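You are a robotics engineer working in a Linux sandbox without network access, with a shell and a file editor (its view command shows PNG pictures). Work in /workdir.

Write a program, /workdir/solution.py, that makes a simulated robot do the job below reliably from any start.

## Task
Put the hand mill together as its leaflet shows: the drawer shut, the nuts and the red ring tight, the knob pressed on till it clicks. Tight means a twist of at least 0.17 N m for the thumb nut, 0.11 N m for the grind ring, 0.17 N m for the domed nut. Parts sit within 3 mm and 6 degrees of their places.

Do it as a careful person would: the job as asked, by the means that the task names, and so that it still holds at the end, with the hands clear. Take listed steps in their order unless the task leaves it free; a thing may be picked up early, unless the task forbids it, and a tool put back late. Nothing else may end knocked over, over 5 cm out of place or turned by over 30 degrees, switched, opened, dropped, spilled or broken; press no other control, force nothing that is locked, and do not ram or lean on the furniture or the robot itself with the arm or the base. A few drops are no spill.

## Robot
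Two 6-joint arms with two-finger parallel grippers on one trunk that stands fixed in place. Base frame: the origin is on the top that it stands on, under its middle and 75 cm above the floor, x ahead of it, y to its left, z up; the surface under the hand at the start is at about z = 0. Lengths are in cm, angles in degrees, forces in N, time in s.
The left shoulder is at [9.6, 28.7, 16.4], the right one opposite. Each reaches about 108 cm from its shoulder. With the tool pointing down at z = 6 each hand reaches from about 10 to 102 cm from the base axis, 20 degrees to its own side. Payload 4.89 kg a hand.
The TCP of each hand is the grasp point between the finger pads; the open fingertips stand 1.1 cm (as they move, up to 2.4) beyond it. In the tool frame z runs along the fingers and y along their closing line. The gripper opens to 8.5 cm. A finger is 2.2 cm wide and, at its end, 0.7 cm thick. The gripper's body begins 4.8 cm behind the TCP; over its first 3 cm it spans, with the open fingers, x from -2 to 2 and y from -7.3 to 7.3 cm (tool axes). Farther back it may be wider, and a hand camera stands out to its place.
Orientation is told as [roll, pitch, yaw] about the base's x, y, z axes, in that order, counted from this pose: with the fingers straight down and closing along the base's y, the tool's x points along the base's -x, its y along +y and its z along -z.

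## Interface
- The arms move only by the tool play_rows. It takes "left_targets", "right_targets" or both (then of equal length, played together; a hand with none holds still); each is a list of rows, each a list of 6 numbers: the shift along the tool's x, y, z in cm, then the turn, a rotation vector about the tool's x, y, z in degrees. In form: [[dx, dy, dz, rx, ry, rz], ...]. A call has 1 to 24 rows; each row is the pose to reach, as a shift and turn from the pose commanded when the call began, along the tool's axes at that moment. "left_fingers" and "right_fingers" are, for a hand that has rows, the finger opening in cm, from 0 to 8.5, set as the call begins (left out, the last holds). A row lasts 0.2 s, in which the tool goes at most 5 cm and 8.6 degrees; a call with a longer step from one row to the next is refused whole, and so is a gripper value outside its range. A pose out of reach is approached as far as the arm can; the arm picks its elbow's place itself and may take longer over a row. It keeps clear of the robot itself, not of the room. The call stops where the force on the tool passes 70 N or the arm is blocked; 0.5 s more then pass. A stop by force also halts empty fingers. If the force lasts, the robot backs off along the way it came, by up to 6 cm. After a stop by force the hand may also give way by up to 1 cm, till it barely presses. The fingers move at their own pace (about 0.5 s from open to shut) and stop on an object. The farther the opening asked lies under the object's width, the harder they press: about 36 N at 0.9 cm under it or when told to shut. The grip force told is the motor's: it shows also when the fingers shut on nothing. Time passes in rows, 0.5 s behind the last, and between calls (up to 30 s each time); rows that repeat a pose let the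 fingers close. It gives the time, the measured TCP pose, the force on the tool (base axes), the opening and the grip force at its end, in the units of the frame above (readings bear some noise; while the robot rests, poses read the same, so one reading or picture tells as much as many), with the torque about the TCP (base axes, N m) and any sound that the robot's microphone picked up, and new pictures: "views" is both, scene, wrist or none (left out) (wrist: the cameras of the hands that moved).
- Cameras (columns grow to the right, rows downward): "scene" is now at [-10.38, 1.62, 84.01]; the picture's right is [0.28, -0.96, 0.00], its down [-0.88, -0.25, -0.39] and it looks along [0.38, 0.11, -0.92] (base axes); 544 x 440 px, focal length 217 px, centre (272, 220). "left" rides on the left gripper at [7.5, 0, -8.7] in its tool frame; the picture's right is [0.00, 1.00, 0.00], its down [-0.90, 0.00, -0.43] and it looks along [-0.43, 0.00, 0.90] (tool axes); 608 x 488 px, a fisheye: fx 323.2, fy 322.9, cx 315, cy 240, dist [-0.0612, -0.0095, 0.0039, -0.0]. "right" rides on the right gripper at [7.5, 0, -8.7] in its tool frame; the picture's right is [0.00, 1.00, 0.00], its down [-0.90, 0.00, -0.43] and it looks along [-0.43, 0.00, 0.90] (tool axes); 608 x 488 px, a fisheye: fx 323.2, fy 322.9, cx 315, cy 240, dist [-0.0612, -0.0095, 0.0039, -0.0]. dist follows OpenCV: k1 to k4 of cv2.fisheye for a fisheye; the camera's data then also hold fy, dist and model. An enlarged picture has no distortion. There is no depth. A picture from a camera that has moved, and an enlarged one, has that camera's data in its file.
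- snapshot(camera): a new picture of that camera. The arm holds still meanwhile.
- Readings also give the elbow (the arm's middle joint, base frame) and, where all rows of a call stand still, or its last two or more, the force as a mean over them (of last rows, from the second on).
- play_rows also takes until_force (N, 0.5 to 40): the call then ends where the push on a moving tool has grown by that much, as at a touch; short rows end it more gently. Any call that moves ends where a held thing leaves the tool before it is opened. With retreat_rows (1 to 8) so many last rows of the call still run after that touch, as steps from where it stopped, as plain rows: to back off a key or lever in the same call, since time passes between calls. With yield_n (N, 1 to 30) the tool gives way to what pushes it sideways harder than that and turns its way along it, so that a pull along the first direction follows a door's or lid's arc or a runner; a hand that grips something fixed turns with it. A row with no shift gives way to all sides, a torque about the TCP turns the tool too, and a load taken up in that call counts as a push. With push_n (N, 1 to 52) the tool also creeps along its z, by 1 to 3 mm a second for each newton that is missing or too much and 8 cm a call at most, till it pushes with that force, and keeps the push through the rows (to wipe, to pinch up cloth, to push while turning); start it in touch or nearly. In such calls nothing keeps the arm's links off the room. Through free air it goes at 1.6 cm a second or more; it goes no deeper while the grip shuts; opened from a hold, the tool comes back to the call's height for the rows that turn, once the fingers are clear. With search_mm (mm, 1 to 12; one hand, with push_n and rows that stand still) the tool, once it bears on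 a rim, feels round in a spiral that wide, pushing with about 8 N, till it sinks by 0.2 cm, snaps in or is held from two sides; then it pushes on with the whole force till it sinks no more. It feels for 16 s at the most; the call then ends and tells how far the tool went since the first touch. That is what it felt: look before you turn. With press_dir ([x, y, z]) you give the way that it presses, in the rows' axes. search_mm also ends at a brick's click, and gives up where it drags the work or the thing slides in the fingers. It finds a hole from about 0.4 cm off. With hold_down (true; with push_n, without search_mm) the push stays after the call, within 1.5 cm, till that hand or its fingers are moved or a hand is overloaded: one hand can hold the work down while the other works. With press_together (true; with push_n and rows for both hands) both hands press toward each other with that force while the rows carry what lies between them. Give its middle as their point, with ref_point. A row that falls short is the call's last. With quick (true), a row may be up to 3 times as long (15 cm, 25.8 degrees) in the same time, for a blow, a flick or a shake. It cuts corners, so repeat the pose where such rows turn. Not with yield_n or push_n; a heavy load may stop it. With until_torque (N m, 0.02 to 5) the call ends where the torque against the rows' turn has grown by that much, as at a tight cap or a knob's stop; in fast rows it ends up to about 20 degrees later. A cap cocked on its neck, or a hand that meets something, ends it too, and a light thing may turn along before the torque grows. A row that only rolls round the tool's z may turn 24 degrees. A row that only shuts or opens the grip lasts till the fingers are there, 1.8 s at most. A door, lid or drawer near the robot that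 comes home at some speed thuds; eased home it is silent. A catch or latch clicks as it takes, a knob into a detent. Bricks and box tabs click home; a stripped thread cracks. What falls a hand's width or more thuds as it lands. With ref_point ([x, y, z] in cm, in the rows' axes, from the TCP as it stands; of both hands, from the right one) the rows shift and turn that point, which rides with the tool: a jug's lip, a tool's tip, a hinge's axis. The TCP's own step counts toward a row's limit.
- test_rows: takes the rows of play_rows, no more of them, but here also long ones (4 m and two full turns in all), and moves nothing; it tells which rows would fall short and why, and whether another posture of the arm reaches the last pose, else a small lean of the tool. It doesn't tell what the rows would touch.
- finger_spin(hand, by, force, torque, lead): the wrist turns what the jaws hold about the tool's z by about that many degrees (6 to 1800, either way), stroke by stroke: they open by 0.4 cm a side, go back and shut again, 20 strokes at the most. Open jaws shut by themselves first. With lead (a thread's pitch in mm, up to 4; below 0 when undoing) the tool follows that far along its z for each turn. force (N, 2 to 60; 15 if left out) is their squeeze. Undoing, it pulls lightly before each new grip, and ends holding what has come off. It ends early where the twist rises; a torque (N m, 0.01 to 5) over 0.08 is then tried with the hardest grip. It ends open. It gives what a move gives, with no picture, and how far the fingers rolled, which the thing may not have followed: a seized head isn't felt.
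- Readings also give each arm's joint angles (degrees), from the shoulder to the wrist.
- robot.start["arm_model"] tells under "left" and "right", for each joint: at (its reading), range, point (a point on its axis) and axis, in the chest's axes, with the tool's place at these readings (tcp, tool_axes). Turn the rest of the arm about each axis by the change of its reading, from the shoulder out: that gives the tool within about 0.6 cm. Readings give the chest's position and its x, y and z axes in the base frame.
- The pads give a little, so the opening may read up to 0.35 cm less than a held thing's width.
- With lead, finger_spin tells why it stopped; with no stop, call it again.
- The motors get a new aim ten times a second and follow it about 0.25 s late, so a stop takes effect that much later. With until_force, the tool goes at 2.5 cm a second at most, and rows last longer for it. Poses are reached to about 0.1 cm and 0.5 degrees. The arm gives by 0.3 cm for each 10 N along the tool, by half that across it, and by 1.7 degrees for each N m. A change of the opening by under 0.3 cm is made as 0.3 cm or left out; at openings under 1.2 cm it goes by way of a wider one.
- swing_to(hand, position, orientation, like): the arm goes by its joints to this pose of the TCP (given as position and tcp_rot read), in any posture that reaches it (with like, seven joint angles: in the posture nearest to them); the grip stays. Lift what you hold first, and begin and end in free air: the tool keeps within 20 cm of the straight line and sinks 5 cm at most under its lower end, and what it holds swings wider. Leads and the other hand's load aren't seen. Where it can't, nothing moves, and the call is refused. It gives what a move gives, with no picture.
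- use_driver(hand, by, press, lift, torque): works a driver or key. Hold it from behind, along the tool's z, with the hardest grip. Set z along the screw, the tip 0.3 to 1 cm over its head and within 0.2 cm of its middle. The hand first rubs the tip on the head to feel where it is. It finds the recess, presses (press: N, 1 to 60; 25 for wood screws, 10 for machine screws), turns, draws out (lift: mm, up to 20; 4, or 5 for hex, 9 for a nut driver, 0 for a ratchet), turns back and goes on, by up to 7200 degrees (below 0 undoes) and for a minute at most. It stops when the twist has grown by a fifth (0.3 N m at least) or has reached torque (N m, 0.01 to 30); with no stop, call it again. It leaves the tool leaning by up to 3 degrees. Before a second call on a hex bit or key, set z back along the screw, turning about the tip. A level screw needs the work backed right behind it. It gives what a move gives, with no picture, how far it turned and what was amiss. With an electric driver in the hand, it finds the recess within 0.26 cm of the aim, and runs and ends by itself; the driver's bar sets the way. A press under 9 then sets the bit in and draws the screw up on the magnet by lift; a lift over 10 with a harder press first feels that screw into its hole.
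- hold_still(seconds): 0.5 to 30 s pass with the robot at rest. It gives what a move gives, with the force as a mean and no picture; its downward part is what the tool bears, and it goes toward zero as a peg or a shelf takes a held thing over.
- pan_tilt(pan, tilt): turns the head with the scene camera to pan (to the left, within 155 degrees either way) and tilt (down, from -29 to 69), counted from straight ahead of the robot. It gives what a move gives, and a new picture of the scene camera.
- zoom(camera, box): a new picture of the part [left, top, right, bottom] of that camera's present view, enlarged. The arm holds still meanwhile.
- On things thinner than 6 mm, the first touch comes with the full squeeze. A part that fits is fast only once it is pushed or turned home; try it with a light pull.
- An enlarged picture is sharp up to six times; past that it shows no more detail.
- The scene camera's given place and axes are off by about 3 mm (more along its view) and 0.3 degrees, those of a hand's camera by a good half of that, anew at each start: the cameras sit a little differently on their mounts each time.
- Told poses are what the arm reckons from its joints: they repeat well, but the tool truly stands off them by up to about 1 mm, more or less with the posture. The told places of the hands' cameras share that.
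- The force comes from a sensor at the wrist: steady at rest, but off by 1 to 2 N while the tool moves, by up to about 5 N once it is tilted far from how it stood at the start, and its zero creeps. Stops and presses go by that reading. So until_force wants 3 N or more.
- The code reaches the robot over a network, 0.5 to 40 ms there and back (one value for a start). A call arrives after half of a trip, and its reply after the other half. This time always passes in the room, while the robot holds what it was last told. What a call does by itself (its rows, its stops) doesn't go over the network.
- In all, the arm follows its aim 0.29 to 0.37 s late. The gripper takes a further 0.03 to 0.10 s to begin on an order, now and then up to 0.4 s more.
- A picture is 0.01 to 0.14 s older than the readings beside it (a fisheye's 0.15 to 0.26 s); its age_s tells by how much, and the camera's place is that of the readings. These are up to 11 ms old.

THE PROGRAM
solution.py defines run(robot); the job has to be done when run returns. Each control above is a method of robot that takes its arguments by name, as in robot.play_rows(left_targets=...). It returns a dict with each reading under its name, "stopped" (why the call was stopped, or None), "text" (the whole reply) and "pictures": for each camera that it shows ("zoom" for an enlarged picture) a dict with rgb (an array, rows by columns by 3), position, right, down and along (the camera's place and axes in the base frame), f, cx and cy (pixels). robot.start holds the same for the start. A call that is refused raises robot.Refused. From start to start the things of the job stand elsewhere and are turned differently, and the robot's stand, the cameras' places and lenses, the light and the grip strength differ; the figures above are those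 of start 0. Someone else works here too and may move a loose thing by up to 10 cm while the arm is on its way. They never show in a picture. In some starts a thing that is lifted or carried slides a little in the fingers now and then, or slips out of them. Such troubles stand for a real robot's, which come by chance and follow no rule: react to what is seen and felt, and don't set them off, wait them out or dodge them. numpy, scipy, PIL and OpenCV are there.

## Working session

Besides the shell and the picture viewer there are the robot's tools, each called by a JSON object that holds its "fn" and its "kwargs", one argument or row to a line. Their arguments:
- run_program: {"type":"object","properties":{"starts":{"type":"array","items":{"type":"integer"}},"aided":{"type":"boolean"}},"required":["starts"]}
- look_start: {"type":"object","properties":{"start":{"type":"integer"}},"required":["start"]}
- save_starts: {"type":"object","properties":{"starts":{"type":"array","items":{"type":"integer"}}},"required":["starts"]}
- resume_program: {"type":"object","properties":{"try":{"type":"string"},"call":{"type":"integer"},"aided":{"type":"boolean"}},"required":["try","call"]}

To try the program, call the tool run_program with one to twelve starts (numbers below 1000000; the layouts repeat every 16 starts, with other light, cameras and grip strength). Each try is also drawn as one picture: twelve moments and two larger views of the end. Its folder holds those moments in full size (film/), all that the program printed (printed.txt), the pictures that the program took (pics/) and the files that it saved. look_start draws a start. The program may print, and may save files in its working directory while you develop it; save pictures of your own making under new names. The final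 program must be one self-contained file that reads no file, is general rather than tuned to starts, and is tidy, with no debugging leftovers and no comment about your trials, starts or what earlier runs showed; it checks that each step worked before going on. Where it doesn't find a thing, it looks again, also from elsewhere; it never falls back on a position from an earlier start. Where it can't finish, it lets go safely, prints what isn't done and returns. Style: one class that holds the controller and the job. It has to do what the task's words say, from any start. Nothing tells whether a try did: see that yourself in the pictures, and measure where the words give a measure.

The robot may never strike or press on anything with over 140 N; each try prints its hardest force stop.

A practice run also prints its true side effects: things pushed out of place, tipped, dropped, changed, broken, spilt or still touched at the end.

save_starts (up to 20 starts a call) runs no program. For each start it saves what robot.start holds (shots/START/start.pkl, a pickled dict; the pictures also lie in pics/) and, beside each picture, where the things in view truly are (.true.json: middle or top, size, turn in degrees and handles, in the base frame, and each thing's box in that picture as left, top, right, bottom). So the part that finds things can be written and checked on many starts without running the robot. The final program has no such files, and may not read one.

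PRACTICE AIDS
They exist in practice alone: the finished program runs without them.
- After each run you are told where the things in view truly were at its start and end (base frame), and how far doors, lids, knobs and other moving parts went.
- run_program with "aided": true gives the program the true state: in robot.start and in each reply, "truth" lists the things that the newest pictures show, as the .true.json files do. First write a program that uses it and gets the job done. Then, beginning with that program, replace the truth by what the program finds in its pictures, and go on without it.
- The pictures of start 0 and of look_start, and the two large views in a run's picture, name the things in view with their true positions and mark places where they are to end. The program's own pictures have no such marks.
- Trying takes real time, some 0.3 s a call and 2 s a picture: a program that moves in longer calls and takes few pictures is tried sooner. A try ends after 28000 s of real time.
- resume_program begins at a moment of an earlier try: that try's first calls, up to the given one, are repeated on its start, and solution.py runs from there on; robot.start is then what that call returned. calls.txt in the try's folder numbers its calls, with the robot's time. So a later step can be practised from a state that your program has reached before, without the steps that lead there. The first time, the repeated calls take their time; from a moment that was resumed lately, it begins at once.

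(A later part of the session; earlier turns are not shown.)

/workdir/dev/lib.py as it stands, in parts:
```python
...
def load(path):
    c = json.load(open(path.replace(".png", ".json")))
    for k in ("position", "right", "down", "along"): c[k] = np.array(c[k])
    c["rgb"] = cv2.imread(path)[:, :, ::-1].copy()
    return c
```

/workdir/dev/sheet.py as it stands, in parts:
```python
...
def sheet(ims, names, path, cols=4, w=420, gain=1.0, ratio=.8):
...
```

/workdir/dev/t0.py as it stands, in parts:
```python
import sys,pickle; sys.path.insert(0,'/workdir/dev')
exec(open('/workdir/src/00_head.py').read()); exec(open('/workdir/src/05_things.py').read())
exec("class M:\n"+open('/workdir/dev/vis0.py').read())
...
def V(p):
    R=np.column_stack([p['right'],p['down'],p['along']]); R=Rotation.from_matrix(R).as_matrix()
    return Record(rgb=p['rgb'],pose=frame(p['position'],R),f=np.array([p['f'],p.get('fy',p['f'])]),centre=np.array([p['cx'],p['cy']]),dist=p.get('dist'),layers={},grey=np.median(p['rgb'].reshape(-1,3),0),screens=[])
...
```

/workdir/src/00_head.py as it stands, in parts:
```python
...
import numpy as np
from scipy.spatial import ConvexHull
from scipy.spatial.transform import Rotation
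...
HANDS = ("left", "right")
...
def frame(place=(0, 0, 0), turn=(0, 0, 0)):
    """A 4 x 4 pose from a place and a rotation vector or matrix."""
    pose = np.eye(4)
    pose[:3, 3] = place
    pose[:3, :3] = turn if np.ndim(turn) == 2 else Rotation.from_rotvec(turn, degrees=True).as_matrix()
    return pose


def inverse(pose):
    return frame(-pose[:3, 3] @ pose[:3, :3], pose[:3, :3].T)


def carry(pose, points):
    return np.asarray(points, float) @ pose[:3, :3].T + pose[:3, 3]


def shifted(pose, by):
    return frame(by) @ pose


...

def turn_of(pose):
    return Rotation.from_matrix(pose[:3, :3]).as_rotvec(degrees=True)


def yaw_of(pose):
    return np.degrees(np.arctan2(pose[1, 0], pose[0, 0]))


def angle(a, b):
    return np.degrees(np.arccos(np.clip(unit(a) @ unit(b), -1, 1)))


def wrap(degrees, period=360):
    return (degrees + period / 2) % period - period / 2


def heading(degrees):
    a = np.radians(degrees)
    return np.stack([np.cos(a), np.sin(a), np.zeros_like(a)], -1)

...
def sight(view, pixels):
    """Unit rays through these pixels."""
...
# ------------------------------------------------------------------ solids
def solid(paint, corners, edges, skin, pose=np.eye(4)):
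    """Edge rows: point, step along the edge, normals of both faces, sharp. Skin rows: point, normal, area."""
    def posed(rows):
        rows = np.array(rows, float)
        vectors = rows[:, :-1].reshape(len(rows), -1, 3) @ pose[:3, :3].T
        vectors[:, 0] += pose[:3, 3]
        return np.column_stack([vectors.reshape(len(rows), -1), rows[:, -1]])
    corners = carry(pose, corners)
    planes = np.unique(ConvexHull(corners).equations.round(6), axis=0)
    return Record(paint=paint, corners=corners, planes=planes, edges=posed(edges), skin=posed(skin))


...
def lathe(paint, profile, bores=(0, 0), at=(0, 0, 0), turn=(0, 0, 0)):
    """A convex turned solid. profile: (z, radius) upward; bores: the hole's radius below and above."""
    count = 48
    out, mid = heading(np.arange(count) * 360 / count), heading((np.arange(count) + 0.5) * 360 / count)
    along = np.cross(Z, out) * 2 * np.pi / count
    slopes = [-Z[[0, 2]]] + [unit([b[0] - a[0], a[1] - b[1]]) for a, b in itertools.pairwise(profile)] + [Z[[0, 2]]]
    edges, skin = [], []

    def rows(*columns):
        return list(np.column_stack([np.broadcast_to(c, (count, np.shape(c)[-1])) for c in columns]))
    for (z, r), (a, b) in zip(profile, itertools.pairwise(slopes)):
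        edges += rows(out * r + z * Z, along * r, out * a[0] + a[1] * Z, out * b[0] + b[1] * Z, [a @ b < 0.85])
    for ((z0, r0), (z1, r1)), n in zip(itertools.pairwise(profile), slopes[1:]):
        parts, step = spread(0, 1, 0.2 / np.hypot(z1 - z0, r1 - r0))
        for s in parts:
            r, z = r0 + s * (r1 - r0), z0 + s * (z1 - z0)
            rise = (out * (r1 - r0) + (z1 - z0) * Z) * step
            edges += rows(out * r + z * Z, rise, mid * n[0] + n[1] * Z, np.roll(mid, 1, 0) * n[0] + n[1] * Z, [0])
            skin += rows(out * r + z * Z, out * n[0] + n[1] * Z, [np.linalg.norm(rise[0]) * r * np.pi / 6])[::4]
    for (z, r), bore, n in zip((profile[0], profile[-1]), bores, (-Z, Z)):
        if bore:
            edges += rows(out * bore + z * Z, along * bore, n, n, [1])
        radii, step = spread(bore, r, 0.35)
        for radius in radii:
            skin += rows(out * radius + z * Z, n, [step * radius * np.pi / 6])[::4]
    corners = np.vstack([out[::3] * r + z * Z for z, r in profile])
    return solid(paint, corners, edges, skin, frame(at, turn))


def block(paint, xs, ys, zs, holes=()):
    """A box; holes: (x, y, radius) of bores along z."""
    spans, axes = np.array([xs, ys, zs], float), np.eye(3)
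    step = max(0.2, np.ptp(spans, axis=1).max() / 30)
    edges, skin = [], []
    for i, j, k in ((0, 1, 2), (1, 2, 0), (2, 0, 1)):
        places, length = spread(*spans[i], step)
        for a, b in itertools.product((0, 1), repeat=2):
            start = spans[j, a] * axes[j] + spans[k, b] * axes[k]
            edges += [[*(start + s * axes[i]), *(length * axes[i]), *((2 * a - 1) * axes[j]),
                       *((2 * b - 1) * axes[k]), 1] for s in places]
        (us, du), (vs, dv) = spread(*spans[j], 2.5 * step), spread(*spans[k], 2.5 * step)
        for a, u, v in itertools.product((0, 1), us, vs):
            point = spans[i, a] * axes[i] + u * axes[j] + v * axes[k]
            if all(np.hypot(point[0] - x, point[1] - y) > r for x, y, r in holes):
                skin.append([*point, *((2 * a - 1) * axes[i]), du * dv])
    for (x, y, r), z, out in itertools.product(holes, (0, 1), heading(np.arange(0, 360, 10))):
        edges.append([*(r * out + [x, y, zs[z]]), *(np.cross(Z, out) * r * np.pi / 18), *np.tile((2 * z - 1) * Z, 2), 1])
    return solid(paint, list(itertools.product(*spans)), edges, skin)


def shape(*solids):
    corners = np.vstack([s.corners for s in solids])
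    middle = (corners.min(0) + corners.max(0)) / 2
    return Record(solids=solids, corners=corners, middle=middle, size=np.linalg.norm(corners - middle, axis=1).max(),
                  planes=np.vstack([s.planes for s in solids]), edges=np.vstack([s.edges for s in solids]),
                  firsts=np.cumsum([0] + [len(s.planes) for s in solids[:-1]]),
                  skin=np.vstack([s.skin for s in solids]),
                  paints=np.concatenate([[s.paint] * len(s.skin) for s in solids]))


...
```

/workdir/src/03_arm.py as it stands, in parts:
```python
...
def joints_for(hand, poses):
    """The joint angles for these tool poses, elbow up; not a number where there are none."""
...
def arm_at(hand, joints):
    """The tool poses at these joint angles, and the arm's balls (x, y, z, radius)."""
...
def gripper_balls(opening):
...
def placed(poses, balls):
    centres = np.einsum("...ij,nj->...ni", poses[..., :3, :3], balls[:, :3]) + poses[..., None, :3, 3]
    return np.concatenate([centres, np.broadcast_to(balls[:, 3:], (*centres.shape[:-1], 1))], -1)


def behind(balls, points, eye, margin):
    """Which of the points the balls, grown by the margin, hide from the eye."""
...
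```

{"fn": "run_program", "kwargs": {
  "starts": [0],
  "aided": true
}}

```text
start 0: the program ran to its end; ended at 30 s after 40 calls; force stops 0; side effects: none; picture: runs/009_start0/film.png
truly, at the start (base frame, cm): mill case middle [32.0, 9.6, 6.9], turned -90.0 degrees; grounds drawer middle [14.9, 19.7, 1.9], turned 104.0 degrees; mill spindle middle [40.3, -19.5, 6.8], turned -90.0 degrees; cone burr middle [47.2, 18.5, 0.9], turned -140.0 degrees; ring burr middle [37.9, 22.3, 0.9], turned 6.0 degrees; bean hopper middle [17.6, 33.6, 2.1], turned 178.0 degrees; bearing bridge middle [30.9, 36.1, 0.9], turned 14.0 degrees; mill spring middle [33.9, -5.8, 2.0], turned 103.0 degrees; mill crank middle [46.4, -14.7, 1.1], turned 82.0 degrees; thumb nut middle [43.5, 3.4, 0.7], turned 156.0 degrees; grind ring middle [21.1, -12.1, 0.7], turned -67.0 degrees; domed nut middle [51.6, -1.8, 0.9], turned 15.0 degrees; crank knob middle [28.8, -26.1, 1.5], turned 108.0 degrees; dispenser tap leaflet middle [64.2, -50.0, 13.3], turned -90.0 degrees; hand mill leaflet middle [64.2, 13.0, 13.3], turned -90.0 degrees; pizza box lid flap middle [38.5, 58.5, 0.2], turned to 0.0 degrees (shut 90.0, open 0.0)
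truly, at the end (base frame, cm): mill case middle [32.0, 9.6, 6.9], turned -90.0 degrees; grounds drawer middle [14.9, 19.7, 1.9], turned 104.0 degrees; mill spindle middle [40.3, -19.5, 6.8], turned -90.0 degrees; cone burr middle [47.2, 18.5, 0.9], turned -140.0 degrees; ring burr middle [37.9, 22.3, 0.9], turned 6.0 degrees; bean hopper middle [17.6, 33.6, 2.1], turned 178.0 degrees; bearing bridge middle [30.9, 36.1, 0.9], turned 14.0 degrees; mill spring middle [33.9, -5.8, 2.0], turned 103.0 degrees; spring collar middle [12.6, -14.9, 0.4], turned -154.0 degrees; mill crank middle [46.4, -14.7, 1.1], turned 82.0 degrees; thumb nut middle [43.5, 3.4, 0.7], turned 156.0 degrees; thumb nut middle [22.7, 0.6, 0.7], turned 12.0 degrees; grind ring middle [21.1, -12.1, 0.7], turned -67.0 degrees; domed nut middle [51.6, -1.8, 0.9], turned 15.0 degrees; crank knob middle [28.8, -26.1, 1.5], turned 108.0 degrees; dispenser tap leaflet middle [64.2, -50.0, 13.3], turned -90.0 degrees
truly, parts that move: pizza box lid flap turns from 90 (shut) to 0 (open) degrees: 0 at the start, 0 to 0 on the way, 0 at the end
ead [ 0.03  0.02  0.04 -0.1   0.   -0.  ] cam [ 0.06  0.02  0.04 -0.08  0.02 -0.11] joints [ 0.03  0.04 -0.02 -0.13 -0.04 -0.1 ]
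move [0. 0. 0. 0. 0. 0.] 
  read [-0.02  0.02  0.03 -0.1   0.   -0.  ] cam [ 0.01  0.02  0.04 -0.08  0.02 -0.11]
  read [-0.02  0.02  0.04 -0.1   0.   -0.  ] cam [ 0.01  0.02  0.04 -0.07  0.02 -0.11] joints [-0.02  0.04 -0.02 -0.13 -0.04 -0.1 ]
move [ 0.3 -0.5 -0.9 -1.   0.6  0.8] 
  read [ 0.04  0.02 -0.   -0.14 -0.03  0.08] cam [ 0.04  0.02  0.02 -0.1  -0.05  0.04]
  read [ 0.03  0.03  0.02 -0.14 -0.03  0.08] cam [ 0.03  0.02  0.04 -0.07 -0.03  0.04] joints [ 0.02  0.02  0.05 -0.06  0.    0.08]
move [ 0.2  0.5  0.1  0.9  0.6 -1. ] 
  read [ 0.02 -0.01 -0.03 -0.09 -0.16  0.08] cam [ 0.03 -0.02 -0.02 -0.06 -0.14  0.06]
  read [ 0.02 -0.02 -0.03 -0.09 -0.16  0.18] cam [ 0.04 -0.03 -0.03 -0.08 -0.11  0.07] joints [-0.01  0.01 -0.08 -0.15 -0.22  0.08]
move [ 0.7 -0.9  0.5 -0.6  0.7  0.1] 
  read [ 0.02  0.02 -0.02 -0.04 -0.08  0.  ] cam [ 0.04  0.02 -0.01  0.   -0.   -0.04]
  read [ 0.01  0.04 -0.02 -0.04  0.02  0.  ] cam [ 0.03  0.04 -0.01  0.03  0.03 -0.03] joints [ 0.05  0.04  0.02 -0.03  0.06  0.01]
move [-0.4 -0.2 -0.9 -0.8  0.3  0.3] 
  read [ 0.04  0.04  0.08 -0.01 -0.14  0.21] cam [ 0.04  0.03  0.09  0.02 -0.17  0.16]
  read [ 0.04  0.04  0.08 -0.01 -0.24  0.21] cam [ 0.05  0.03  0.08  0.04 -0.21  0.14] joints [ 0.06  0.04  0.11  0.05 -0.22  0.11]
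move [  0.   0.   0.   0.   0. -60.] 
  read [0.   0.06 0.04 0.07 0.13 0.09] cam [-0.    0.07  0.02  0.13  0.15  0.04]
  read [0.   0.06 0.04 0.07 0.12 0.29] cam [0.   0.07 0.02 0.13 0.15 0.18] joints [-0.04  0.05  0.01  0.1   0.1   0.22]
move [ 0.  0. -5.  0. 30.  0.] 
  read [-0.05  0.05 -0.01  0.15 -0.04  0.24] cam [-0.05  0.04  0.    0.21 -0.02  0.22]
  read [-0.04  0.06 -0.    0.05  0.06  0.24] cam [-0.06  0.04  0.03  0.16  0.09  0.18] joints [-0.1   0.02 -0.    0.16  0.06  0.18]
move [  0.   0.   0.   0. -30.   0.] 
  read [ 0.04  0.02 -0.01 -0.03 -0.06 -0.12] cam [ 0.07  0.02 -0.01  0.02 -0.05 -0.19]
  read [ 0.04  0.02 -0.    0.06 -0.16 -0.13] cam [ 0.07  0.02 -0.    0.07 -0.08 -0.16] joints [ 0.04 -0.    0.   -0.   -0.13 -0.09]
dict_keys(['stopped', 'text', 'taken', 'truth', 'pictures']) dict_keys(['position', 'right', 'down', 'along', 'f', 'cx', 'cy', 'fy', 'dist', 'model', 'age_s', 'rgb'])
dict_keys(['stopped', 'text', '3.47 times; it has an f, cx and cy of its own', 'truth', 'pictures']) dict_keys(['position', 'right', 'down', 'along', 'f', 'cx', 'cy', 'age_s', 'rgb'])
```

```bash
cd /workdir && cat runs/009_start0/printed.txt | cut -c1-200 | head -32
```

```text
[50.9  42.28 39.19] [-0.002  1.    -0.   ]
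move [ 5.  0. -4.  0.  0.  0.] 
  read [ 0.08  0.05  0.02 -0.   -0.1  -0.  ] cam [ 0.1   0.04  0.    0.06 -0.08 -0.03]
  read [0.04 0.04 0.02 0.   0.   0.  ] cam [ 0.06  0.05 -0.    0.02  0.07 -0.02] joints [ 0.01  0.05  0.01  0.    0.   -0.  ]
move [ 20. -20.   0.   0.   0.  40.] 
  read [ 0.06 -0.02  0.03 -0.1   0.   -0.  ] cam [ 0.07 -0.03  0.02 -0.03  0.02 -0.08]
  read [ 0.06 -0.02  0.02 -0.1   0.   -0.  ] cam [ 0.08 -0.04  0.01 -0.05  0.02 -0.11] joints [ 0.09 -0.06  0.04 -0.09  0.05  0.  ]
move [0. 0. 0. 0. 0. 0.] 
  read [ 0.06 -0.02  0.02 -0.1   0.   -0.  ] cam [ 0.08 -0.04  0.01 -0.05  0.02 -0.1 ]
  read [ 0.06 -0.02  0.02 -0.1   0.   -0.  ] cam [ 0.08 -0.04  0.01 -0.05  0.02 -0.11] joints [ 0.09 -0.06  0.04 -0.09  0.05  0.  ]
move [0. 0. 0. 0. 0. 0.] 
  read [ 0.01 -0.02  0.02 -0.1   0.   -0.  ] cam [ 0.03 -0.04  0.01 -0.05  0.02 -0.1 ]
  read [ 0.01 -0.02  0.02 -0.1   0.   -0.  ] cam [ 0.03 -0.04  0.01 -0.05  0.02 -0.11] joints [ 0.04 -0.06  0.04 -0.09  0.05  0.  ]
move [0. 0. 0. 0. 0. 0.] 
  read [ 0.03  0.02  0.03 -0.1   0.   -0.1 ] cam [ 0.07  0.03  0.04 -0.06  0.01 -0.12]
  read [ 0.03  0.02  0.04 -0.1   0.   -0.  ] cam [ 0.06  0.02  0.04 -0.08  0.02 -0.11] joints [ 0.03  0.04 -0.02 -0.13 -0.04 -0.1 ]
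move [0. 0. 0. 0. 0. 0.] 
  read [-0.02  0.02  0.03 -0.1   0.   -0.  ] cam [ 0.01  0.02  0.04 -0.08  0.02 -0.11]
  read [-0.02  0.02  0.04 -0.1   0.   -0.  ] cam [ 0.01  0.02  0.04 -0.07  0.02 -0.11] joints [-0.02  0.04 -0.02 -0.13 -0.04 -0.1 ]
move [ 0.3 -0.5 -0.9 -1.   0.6  0.8] 
  read [ 0.04  0.02 -0.   -0.14 -0.03  0.08] cam [ 0.04  0.02  0.02 -0.1  -0.05  0.04]
  read [ 0.03  0.03  0.02 -0.14 -0.03  0.08] cam [ 0.03  0.02  0.04 -0.07 -0.03  0.04] joints [ 0.02  0.02  0.05 -0.06  0.    0.08]
move [ 0.2  0.5  0.1  0.9  0.6 -1. ] 
  read [ 0.02 -0.01 -0.03 -0.09 -0.16  0.08] cam [ 0.03 -0.02 -0.02 -0.06 -0.14  0.06]
  read [ 0.02 -0.02 -0.03 -0.09 -0.16  0.18] cam [ 0.04 -0.03 -0.03 -0.08 -0.11  0.07] joints [-0.01  0.01 -0.08 -0.15 -0.22  0.08]
move [ 0.7 -0.9  0.5 -0.6  0.7  0.1] 
  read [ 0.02  0.02 -0.02 -0.04 -0.08  0.  ] cam [ 0.04  0.02 -0.01  0.   -0.   -0.04]
  read [ 0.01  0.04 -0.02 -0.04  0.02  0.  ] cam [ 0.03  0.04 -0.01  0.03  0.03 -0.03] joints [ 0.05  0.04  0.02 -0.03  0.06  0.01]
move [-0.4 -0.2 -0.9 -0.8  0.3  0.3] 
  read [ 0.04  0.04  0.08 -0.01 -0.14  0.21] cam [ 0.04  0.03  0.09  0.02 -0.17  0.16]
  read [ 0.04  0.04  0.08 -0.01 -0.24  0.21] cam [ 0.05  0.03  0.08  0.04 -0.21  0.14] joints [ 0.06  0.04  0.11  0.05 -0.22  0.11]
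move [  0.   0.   0.   0.   0. -60.] 
```

```bash
cd /workdir
cat > dev/t4.py <<'EOF'
exec(open('/workdir/dev/t0.py').read())
o=pickle.load(open('/workdir/runs/007_start0/out.pkl','rb')); o5=pickle.load(open('/workdir/runs/005_start0/out.pkl','rb')); o6=pickle.load(open('/workdir/runs/006_start0/out.pkl','rb'))
print(list(o5),list(o6)); mt=pickle.load(open('/workdir/dev/mount0.pkl','rb'))
ks=[(o,'hopper0'),(o,'hopper1')]+[(oo,k) for oo in (o5,o6) for k in oo if 'hopper' in k]+[(o,'cal_right1')]
sheet([(255*(oo[k]['rgb']/255)**.65).astype(np.uint8)[slice(200,420) if 'cal' in k else slice(None),slice(190,410) if 'cal' in k else slice(None)] for oo,k in ks],[k for _,k in ks],'/workdir/pics/a.png',cols=3,w=480,ratio=.95)
EOF
python dev/t4.py
```

```text
['spring_a', 'collar_a', 'crank_a', 'nut_a', 'ring_a', 'dome_a', 'knob_a', 'spindle_a', 'spindle_top', 'crank_top', 'spring_b', 'collar_b', 'nut_b', 'ring_b', 'dome_b', 'knob_b', 'spring_c', 'ring_c', 'dome_c', 'knob_c', 'spindle_c', 'crank_c', 'nut_c', 'spindle_tip', 'spindle_foot', 'case_top', 'case_hole', 'cone_a', 'burr_a', 'cone_b', 'burr_b', 'bridge_b', 'case_b', 'drawer_top', 'case_c', 'bridge_c', 'cone_c', 'case_d', 'drawer_d', 'hopper_d', 'bridge_d'] ['nut_side', 'nut_under', 'ring_side', 'ring_under', 'collar_side', 'collar_under', 'knob_side', 'knob_under', 'dome_side', 'dome_under', 'spring_side', 'spring_under', 'cone_side', 'cone_under', 'burr_side', 'burr_under', 'spindle_side', 'spindle_under', 'crank_side', 'crank_under', 'bridge_side', 'bridge_under']
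```

View /workdir/pics/a.png

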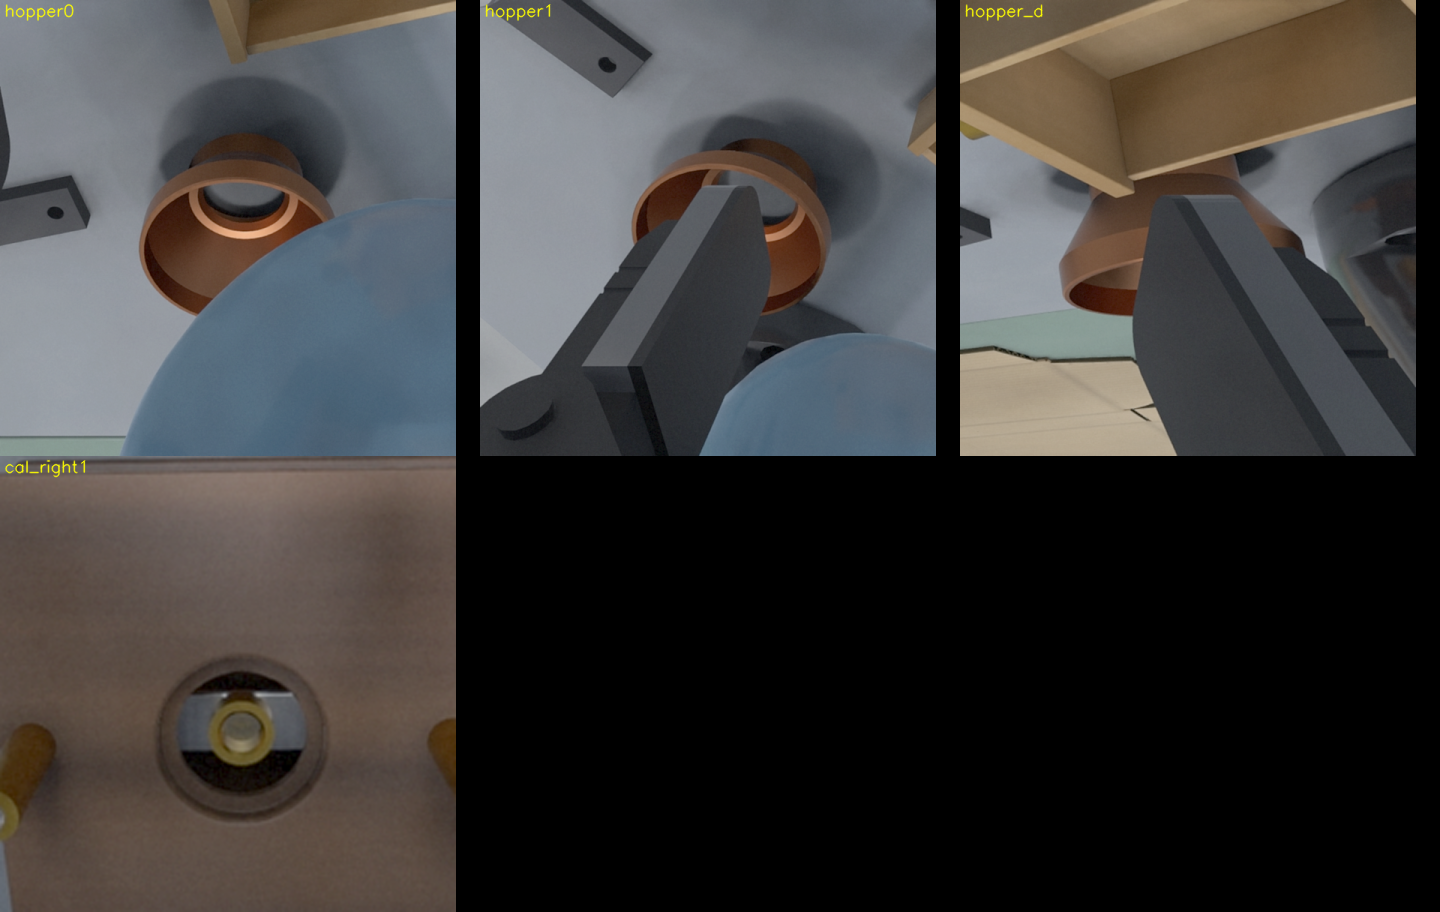

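```bash
cd /workdir && python - <<'EOF'
s=open('src/00_head.py').read()
s=s.replace('''def solid(paint, corners, edges, skin, pose=np.eye(4)):
    """Edge rows: point, step along the edge, normals of both faces, sharp. Skin rows: point, normal, area."""''','''def solid(paint, corners, edges, skin, cloud, pose=np.eye(4)):
    """Edge rows: point, step along the edge, normals of both faces, sharp. Skin rows: point, normal, area.
    The cloud covers the surface densely."""''')
s=s.replace('''    return Record(paint=paint, corners=corners, planes=planes, edges=posed(edges), skin=posed(skin))''','''    return Record(paint=paint, corners=corners, planes=planes, edges=posed(edges), skin=posed(skin),
                  cloud=carry(pose, cloud))''')
s=s.replace('''    return solid(paint, corners, edges, skin, frame(at, turn))''','''    return solid(paint, corners, edges, skin, [row[:3] for row in edges + skin], frame(at, turn))''')
s=s.replace('''    return solid(paint, list(itertools.product(*spans)), edges, skin)''','''    grid = np.stack(np.meshgrid(*(np.linspace(a, b, int((b - a) / min(step, 0.3)) + 2) for a, b in spans)), -1)
    cloud = grid[((grid == spans[:, 0]) | (grid == spans[:, 1])).any(-1)]
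    for x, y, r in holes:
        cloud = cloud[np.hypot(cloud[:, 0] - x, cloud[:, 1] - y) > r]
    return solid(paint, list(itertools.product(*spans)), edges, skin, cloud)''')
s=s.replace('''                  skin=np.vstack([s.skin for s in solids]),''','''                  skin=np.vstack([s.skin for s in solids]), cloud=np.vstack([s.cloud for s in solids]),''')
s=s.replace('from scipy.spatial import ConvexHull','from scipy.spatial import ConvexHull, cKDTree')
s=s.replace('''def turn_of(pose):
    return Rotation.from_matrix(pose[:3, :3]).as_rotvec(degrees=True)
''','''def turn_of(pose):
    return Rotation.from_matrix(pose[:3, :3]).as_rotvec(degrees=True)


def between(start, end, share):
    step = inverse(start) @ end
    return start @ frame(share * step[:3, 3], share * turn_of(step))


def gap(one, two):
    """How far two poses are apart, in cm and in degrees."""
    step = inverse(one) @ two
    return np.linalg.norm(step[:3, 3]), np.linalg.norm(turn_of(step))


def line(start, end, step=4.0, turn=7.0):
    count = int(np.divide(gap(start, end), (step, turn)).max()) + 1
    return np.array([between(start, end, (k + 1) / count) for k in range(count)])
''')
open('src/00_head.py','w').write(s)
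EOF
cat > src/05_things.py <<'EOF'
# ------------------------------------------------------------------ the things
# Each part's origin is the middle of its underside. The case opens toward its -y, its posts stand on its x axis.
POST, FLOOR, DECK, POST_TOP, POST_TIP, BUSHING, CRANK_ARM, BOARD_TOP = 5.3, 0.85, 7.1, 11.8, 13.7, 6.4, 7.5, 1.4
SHAPES = {
    "case": shape(
        block("walnut", (-6.4, 6.4), (-6.4, 6.4), (0, FLOOR)),
        block("walnut", (-5.4, -4.64), (-5.4, 5.4), (FLOOR, 6.15)),
        block("walnut", (4.64, 5.4), (-5.4, 5.4), (FLOOR, 6.15)),
        block("walnut", (-4.64, 4.64), (4.64, 5.4), (FLOOR, 6.15)),
        block("walnut", (-4.64, 4.64), (-5.4, -4.64), (4.8, 6.15)),
        block("walnut", (-6.4, 6.4), (-6.4, 6.4), (6.15, DECK), [(0, 0, 2.22)]),
        *(lathe("brass", [(DECK, 0.59), (POST_TOP, 0.59)], at=(x, 0, 0)) for x in (-POST, POST)),
        *(lathe("steel", [(POST_TOP, 0.29), (13.55, 0.29), (POST_TIP, 0.2)], at=(x, 0, 0)) for x in (-POST, POST))),
    "drawer": shape(
        block("beech", (-4.1, 4.1), (-4.23, 4.42), (0, 0.3)),
        block("beech", (-4.47, -4.1), (-4.23, 4.8), (0, 3.8)),
        block("beech", (4.1, 4.47), (-4.23, 4.8), (0, 3.8)),
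        block("beech", (-4.1, 4.1), (4.42, 4.8), (0, 3.8)),
        block("beech", (-4.47, 4.47), (-4.8, -4.23), (0, 3.8)),
        lathe("brass", [(4.8, 0.26), (5.8, 0.26)], at=(0, 0, 2.0), turn=90 * X),
        lathe("brass", [(5.8, 0.64), (6.7, 0.64)], at=(0, 0, 2.0), turn=90 * X)),
    "spindle": shape(
        lathe("steel", [(0, 0.42), (0.1, 0.5), (1.0, 0.5)]),
        lathe("steel", [(1.0, 0.8), (1.2, 0.8)]),
        lathe("steel", [(1.2, 0.5), (10.9, 0.5)]),
        block("steel", (-0.35, 0.35), (-0.35, 0.35), (10.9, 11.6)),
        lathe("steel", [(11.6, 0.29), (12.65, 0.29), (12.8, 0.2)])),
    "cone": shape(lathe("ivory", [(0, 1.37), (0.86, 1.29), (1.8, 0.86)], (0.62, 0.53))),
    "burr": shape(lathe("slate", [(0, 2.08), (1.8, 2.08)], (1.585, 1.69))),
    "hopper": shape(
        lathe("copper", [(0, 2.4), (1.2, 2.4)], (2.15, 0)),
        lathe("copper", [(1.2, 2.4), (3.4, 3.9), (4.2, 3.9)], (0, 3.7))),
    "bridge": shape(
        block("black", (-6.3, 6.3), (-1.2, 1.2), (0, 0.79), [(-POST, 0, 0.355), (POST, 0, 0.355), (0, 0, 0.53)]),
        lathe("steel", [(0.79, 0.825), (1.8, 0.825)], (0, 0.53))),
    "nut": shape(
        lathe("brass", [(0, 0.7), (0.42, 0.7)], (0.39, 0)),
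        lathe("brass", [(0.42, 1.06), (1.4, 1.06)], (0, 0.33))),
    "ring": shape(lathe("red", [(0, 1.675), (1.4, 1.675)], (1.01, 0.55))),
    "spring": shape(lathe("steel", [(0, 0.74), (1.2, 0.74)], (0.6, 0.6))),
    "collar": shape(lathe("white", [(0, 1.1), (0.82, 1.1)], (0.55, 0.55))),
    "crank": shape(
        lathe("black", [(0, 1.0), (0.78, 1.0)]),
        block("black", (0.8, 7.0), (-0.58, 0.58), (0, 0.78)),
        lathe("black", [(0, 0.8), (0.78, 0.8)], at=(CRANK_ARM, 0, 0)),
        lathe("steel", [(0.78, 0.3), (2.1, 0.3), (2.2, 0.22)], at=(CRANK_ARM, 0, 0)),
        block("black", (-0.374, 0.374), (-0.374, 0.374), (0, 0.78))),
    "dome": shape(
        lathe("steel", [(0, 0.7), (0.47, 0.7)], (0.39, 0)),
        lathe("steel", [(0.47, 1.17), (1.32, 1.17), (1.55, 0.75), (1.7, 0.25)])),
    "knob": shape(lathe("walnut", [(0, 0.9), (1.5, 1.32), (2.45, 1.36), (2.8, 0.9), (3.0, 0.3)], (0.38, 0))),
    "board": shape(block("beech", (-10.75, 10.75), (-8.5, 8.5), (0, BOARD_TOP))),
}
# The heights between which a round part is widest.
BANDS = {"spindle": (5.0, 10.8), "cone": (0, 0.86), "burr": (0, 1.8), "hopper": (3.4, 4.2), "nut": (0.42, 1.4),
         "ring": (0, 1.4), "spring": (0, 1.2), "collar": (0, 0.82), "dome": (0.47, 1.32), "knob": (1.5, 2.45)}


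EOF
cat > src/10_robot.py <<'EOF'
class MillBuilder:
    """The controller of both arms, and the job."""

    def __init__(self, robot):
        self.robot, self.now = robot, robot.start
        self.aim = {hand: self.tool(hand) for hand in HANDS}
        self.mount = {camera: np.eye(4) for camera in (*HANDS, "scene")}
        self.home = {hand: self.joints(hand) for hand in HANDS}
        self.load = dict.fromkeys(HANDS)
        self.things = {}
        self.walls = np.zeros((0, 3))
        self.heard = ""

    # ---------------------------------------------------------------- readings and plain moves
    def call(self, control, **arguments):
        reply = getattr(self.robot, control)(**arguments)
        self.heard += "".join(row for row in reply["text"].splitlines() if row.startswith("heard"))
        if "left_position" in reply:
            self.now = reply
        return reply

    def tool(self, hand):
        turn = Rotation.from_euler("xyz", self.now[hand + "_tcp_rot"], degrees=True).as_matrix()
        return frame(self.now[hand + "_position"], turn * [-1, 1, -1])

    def joints(self, hand):
        return np.delete(self.now[hand + "_joint angles"], 2)

    def opening(self, hand):
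        return float(np.clip(self.now[hand + "_opening"], 0, 8.5))

    def force(self, hand):
        return np.array(self.now[hand + "_ft_force"])

    def play(self, hand, poses, fingers=None, **options):
        """Takes the tool through the poses. Returns why it stopped early, or None."""
        if fingers is not None:
            options[hand + "_fingers"] = float(np.clip(fingers, 0, 8.5))
        for first in range(0, len(poses), 24):
            steps = inverse(self.aim[hand]) @ np.array(poses[first:first + 24])
            rows = [[*map(float, step[:3, 3]), *map(float, turn_of(step))] for step in steps]
            stopped = self.call("play_rows", **{hand + "_targets": rows}, **options)["stopped"]
            goal, there = self.aim[hand] @ steps[-1], self.tool(hand)
            arrived = not stopped and "push_n" not in options and np.less(gap(goal, there), (0.5, 2)).all()
            self.aim[hand] = between(goal, there, 0.3) if arrived else there
            if stopped:
                return stopped
        return None

    def glide(self, hand, goal, step=4.0, **options):
        return self.play(hand, [*line(self.aim[hand], goal, step), goal], **options)

    def nudge(self, hand, by, step=4.0, **options):
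        return self.glide(hand, shifted(self.aim[hand], by), step, **options)

    def set_fingers(self, hand, opening):
        self.play(hand, [self.aim[hand]] * 3, opening)

    # ---------------------------------------------------------------- keeping clear
    def body(self, hand):
        """The balls of an arm as it stands."""
        gripper = placed(self.tool(hand), gripper_balls(round(self.opening(hand), 1)))
        return np.vstack([gripper, arm_at(hand, self.joints(hand))[1]])

    def obstacles(self, without=()):
        clouds = [carry(thing.pose, thing.form.cloud) for name, thing in self.things.items()
                  if name not in without and thing.holder is None]
        return cKDTree(np.vstack([self.walls, *clouds]), balanced_tree=False, compact_nodes=False)

    def room(self, hand, joints, opening, obstacles, load=None, other=None):
        """How much room the hand, its arm and its load have at these joint angles, 4 cm at the most."""
        room = np.full(joints.shape[:-1], -9.0)
        valid = np.isfinite(joints).all(-1)
        if not valid.any():
            return room
        poses, arm = arm_at(hand, joints[valid])
        gripper = gripper_balls(round(opening, 1))
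        gripper = gripper + np.outer(0.05 * np.maximum(-gripper[:, 2] - 2, 0), [0, 0, 0, 1])
        if load is not None:
            gripper = np.vstack([gripper, np.pad(load[::len(load) // 60 + 1], ((0, 0), (0, 1)))])
        balls = np.concatenate([placed(poses, gripper), arm + [0, 0, 0, 0.6]], 1)
        centres, radii = balls[..., :3], balls[..., 3]
        near = np.concatenate([obstacles.query(part, distance_upper_bound=far)[0] for part, far in
                               ((centres[:, radii[0] < 1], 3.5), (centres[:, radii[0] >= 1], 11))], 1)
        near -= np.concatenate([radii[:, radii[0] < 1], radii[:, radii[0] >= 1]], 1)
        near = np.minimum(near, centres[..., 2] - radii)
        fixed = np.vstack([MAST, BASES, *([] if other is None else [other[other[:, 3] > 0.6][::2]])])
        moving = np.concatenate([balls[:, :len(gripper)][:, gripper[:, 3] > 0.6][:, ::4], balls[:, len(gripper) + 11:]], 1)
        own = arm[:, :22]
        apart = np.linalg.norm(moving[:, :, None, :3] - fixed[:, :3], axis=-1) - moving[:, :, None, 3] - fixed[:, 3]
        ends = moving[:, :-len(arm[0]) + 11]
        folded = np.linalg.norm(ends[:, :, None, :3] - own[:, None, :, :3], axis=-1) - ends[:, :, None, 3] - own[:, None, :, 3]
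        room[valid] = np.min([near.min(1), apart.min((1, 2)) - 1.0, folded.min((1, 2)) - 1.5, np.full(len(poses), 4)], 0)
        return room

    def carried(self, hand):
        """The points of what the hand holds, in the tool's axes."""
        thing = self.load[hand]
        return None if thing is None else carry(thing.grip, thing.form.cloud)

    def route(self, hand, goal, opening):
        """Joint angles that lead to the goal, over the things; None if no way is clear."""
        start, obstacles, other = self.aim[hand], self.obstacles(), self.body(OTHER[hand])
        best, lowest = None, np.inf
        for height, inward in itertools.product((0, 20, 27, 34, 42, 52), (0, 1)):
            tops = [shifted(pose, max(height - pose[2, 3], 0) * Z) for pose in (start, goal)]
            rise, fall = joints_for(hand, [start, *line(start, tops[0], 2)]), joints_for(hand, [goal, *line(goal, tops[1], 2)])
            if not np.isfinite([*rise, *fall]).all():
                continue
            middle = (rise[-1] + fall[-1]) / 2 + inward * np.array([8, -14, 6, -8, 0, 0])
            count = int(np.abs(fall[-1] - rise[-1]).max() / 6) + 2 + 4 * inward
            way = np.vstack([rise, np.linspace(rise[-1], middle, count), np.linspace(middle, fall[-1], count), fall[::-1]])
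            cost = np.abs(np.diff(way, axis=0)).max(1).sum()
            if cost < lowest:
                room = self.room(hand, way, opening, obstacles, self.carried(hand), other)
                places = arm_at(hand, way)[0][:, :3, 3]
                wanted = np.min([room[k] - 0.15 + 0.1 * np.linalg.norm(places - places[k], axis=1) for k in (0, -1)], 0)
                cost += 60 * np.maximum(np.minimum(wanted, 3) - room, 0).max()
                if cost < lowest and (room > np.minimum(wanted, 0.7) - 0.3).all():
                    best, lowest = way, cost
        return best

    def travel(self, hand, goal, fingers=None):
        """Goes to the goal through free air."""
        opening = self.opening(hand) if fingers is None else max(fingers, self.opening(hand))
        way = self.route(hand, goal, opening)
        if way is None:
            raise RuntimeError(f"the {hand} hand has no clear way")
        poses, rows = arm_at(hand, way)[0], [self.aim[hand]]
        for pose, following in itertools.pairwise(poses):
            if np.greater(gap(rows[-1], following), (4.5, 7)).any():
                rows += list(line(rows[-1], pose, 4.5))
        rows += [*line(rows[-1], goal, 2.5), goal]
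        stopped = self.play(hand, rows[1:], fingers)
        if stopped or np.greater(gap(self.tool(hand), goal), (1, 4)).any():
            raise RuntimeError(f"the {hand} hand did not arrive: {stopped}")

    def park(self, hand):
        """Draws the arm back, high and to its own side."""
        pose = arm_at(hand, np.array([self.home[hand][0], -10, 88, 78, 90, self.home[hand][0]]))[0]
        if gap(self.tool(hand), pose)[0] > 3:
            self.travel(hand, pose)

EOF
cat >> src/03_arm.py <<'EOF'
OTHER = {"left": "right", "right": "left"}
BASES = np.array([[6, y, z, r] for y in (-42, 42) for z, r in ((2, 7.7), (8, 6.2), (14, 6.2), (19, 6.2))])
MAST = np.array([[x, 0, z, 4.5] for x, z in np.linspace((2, 0), (-10, 84), 22)])


EOF
cat > dev/t5.py <<'EOF'
exec(open('/workdir/dev/t0.py').read()); exec(open('/workdir/src/03_arm.py').read())
o=pickle.load(open('/workdir/runs/007_start0/out.pkl','rb'))
ks=['scene0','own4','wide_left0','wide_left1','wide_left2','wide_right0','wide_right1','wide_right2']; ims=[]
for k in ks:
    v=V(o[k]); B=np.vstack([MAST[:-3],BASES]); H,W=v.rgb.shape[:2]; px=np.stack(np.meshgrid(np.arange(0,W,2)+1,np.arange(0,H,2)+1),-1).reshape(-1,2)
    mask=behind(B,v.pose[:3,3]+sight(v,px)*150,v.pose[:3,3],0).reshape(H//2,W//2).astype(np.uint8)
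    mask=cv2.resize(mask,(W,H),interpolation=cv2.INTER_NEAREST)
    im=(255*(v.rgb/255)**.6).astype(np.uint8); cv2.drawContours(im,cv2.findContours(mask,cv2.RETR_LIST,cv2.CHAIN_APPROX_NONE)[0],-1,(0,255,0),1)
    if mask.mean()>.01: ims.append(im)
sheet(ims,ks,'/workdir/pics/a.png',cols=3,w=480,ratio=.8)
print(arm_at('left',np.array([-15,-10,88,78,90,-15.]))[0])
EOF
python dev/t5.py
```

```text
[[-1.          0.          0.         49.03572169]
 [-0.          1.         -0.         39.65868606]
 [-0.         -0.         -1.         42.20446778]
 [ 0.         -0.          0.          1.        ]]
```

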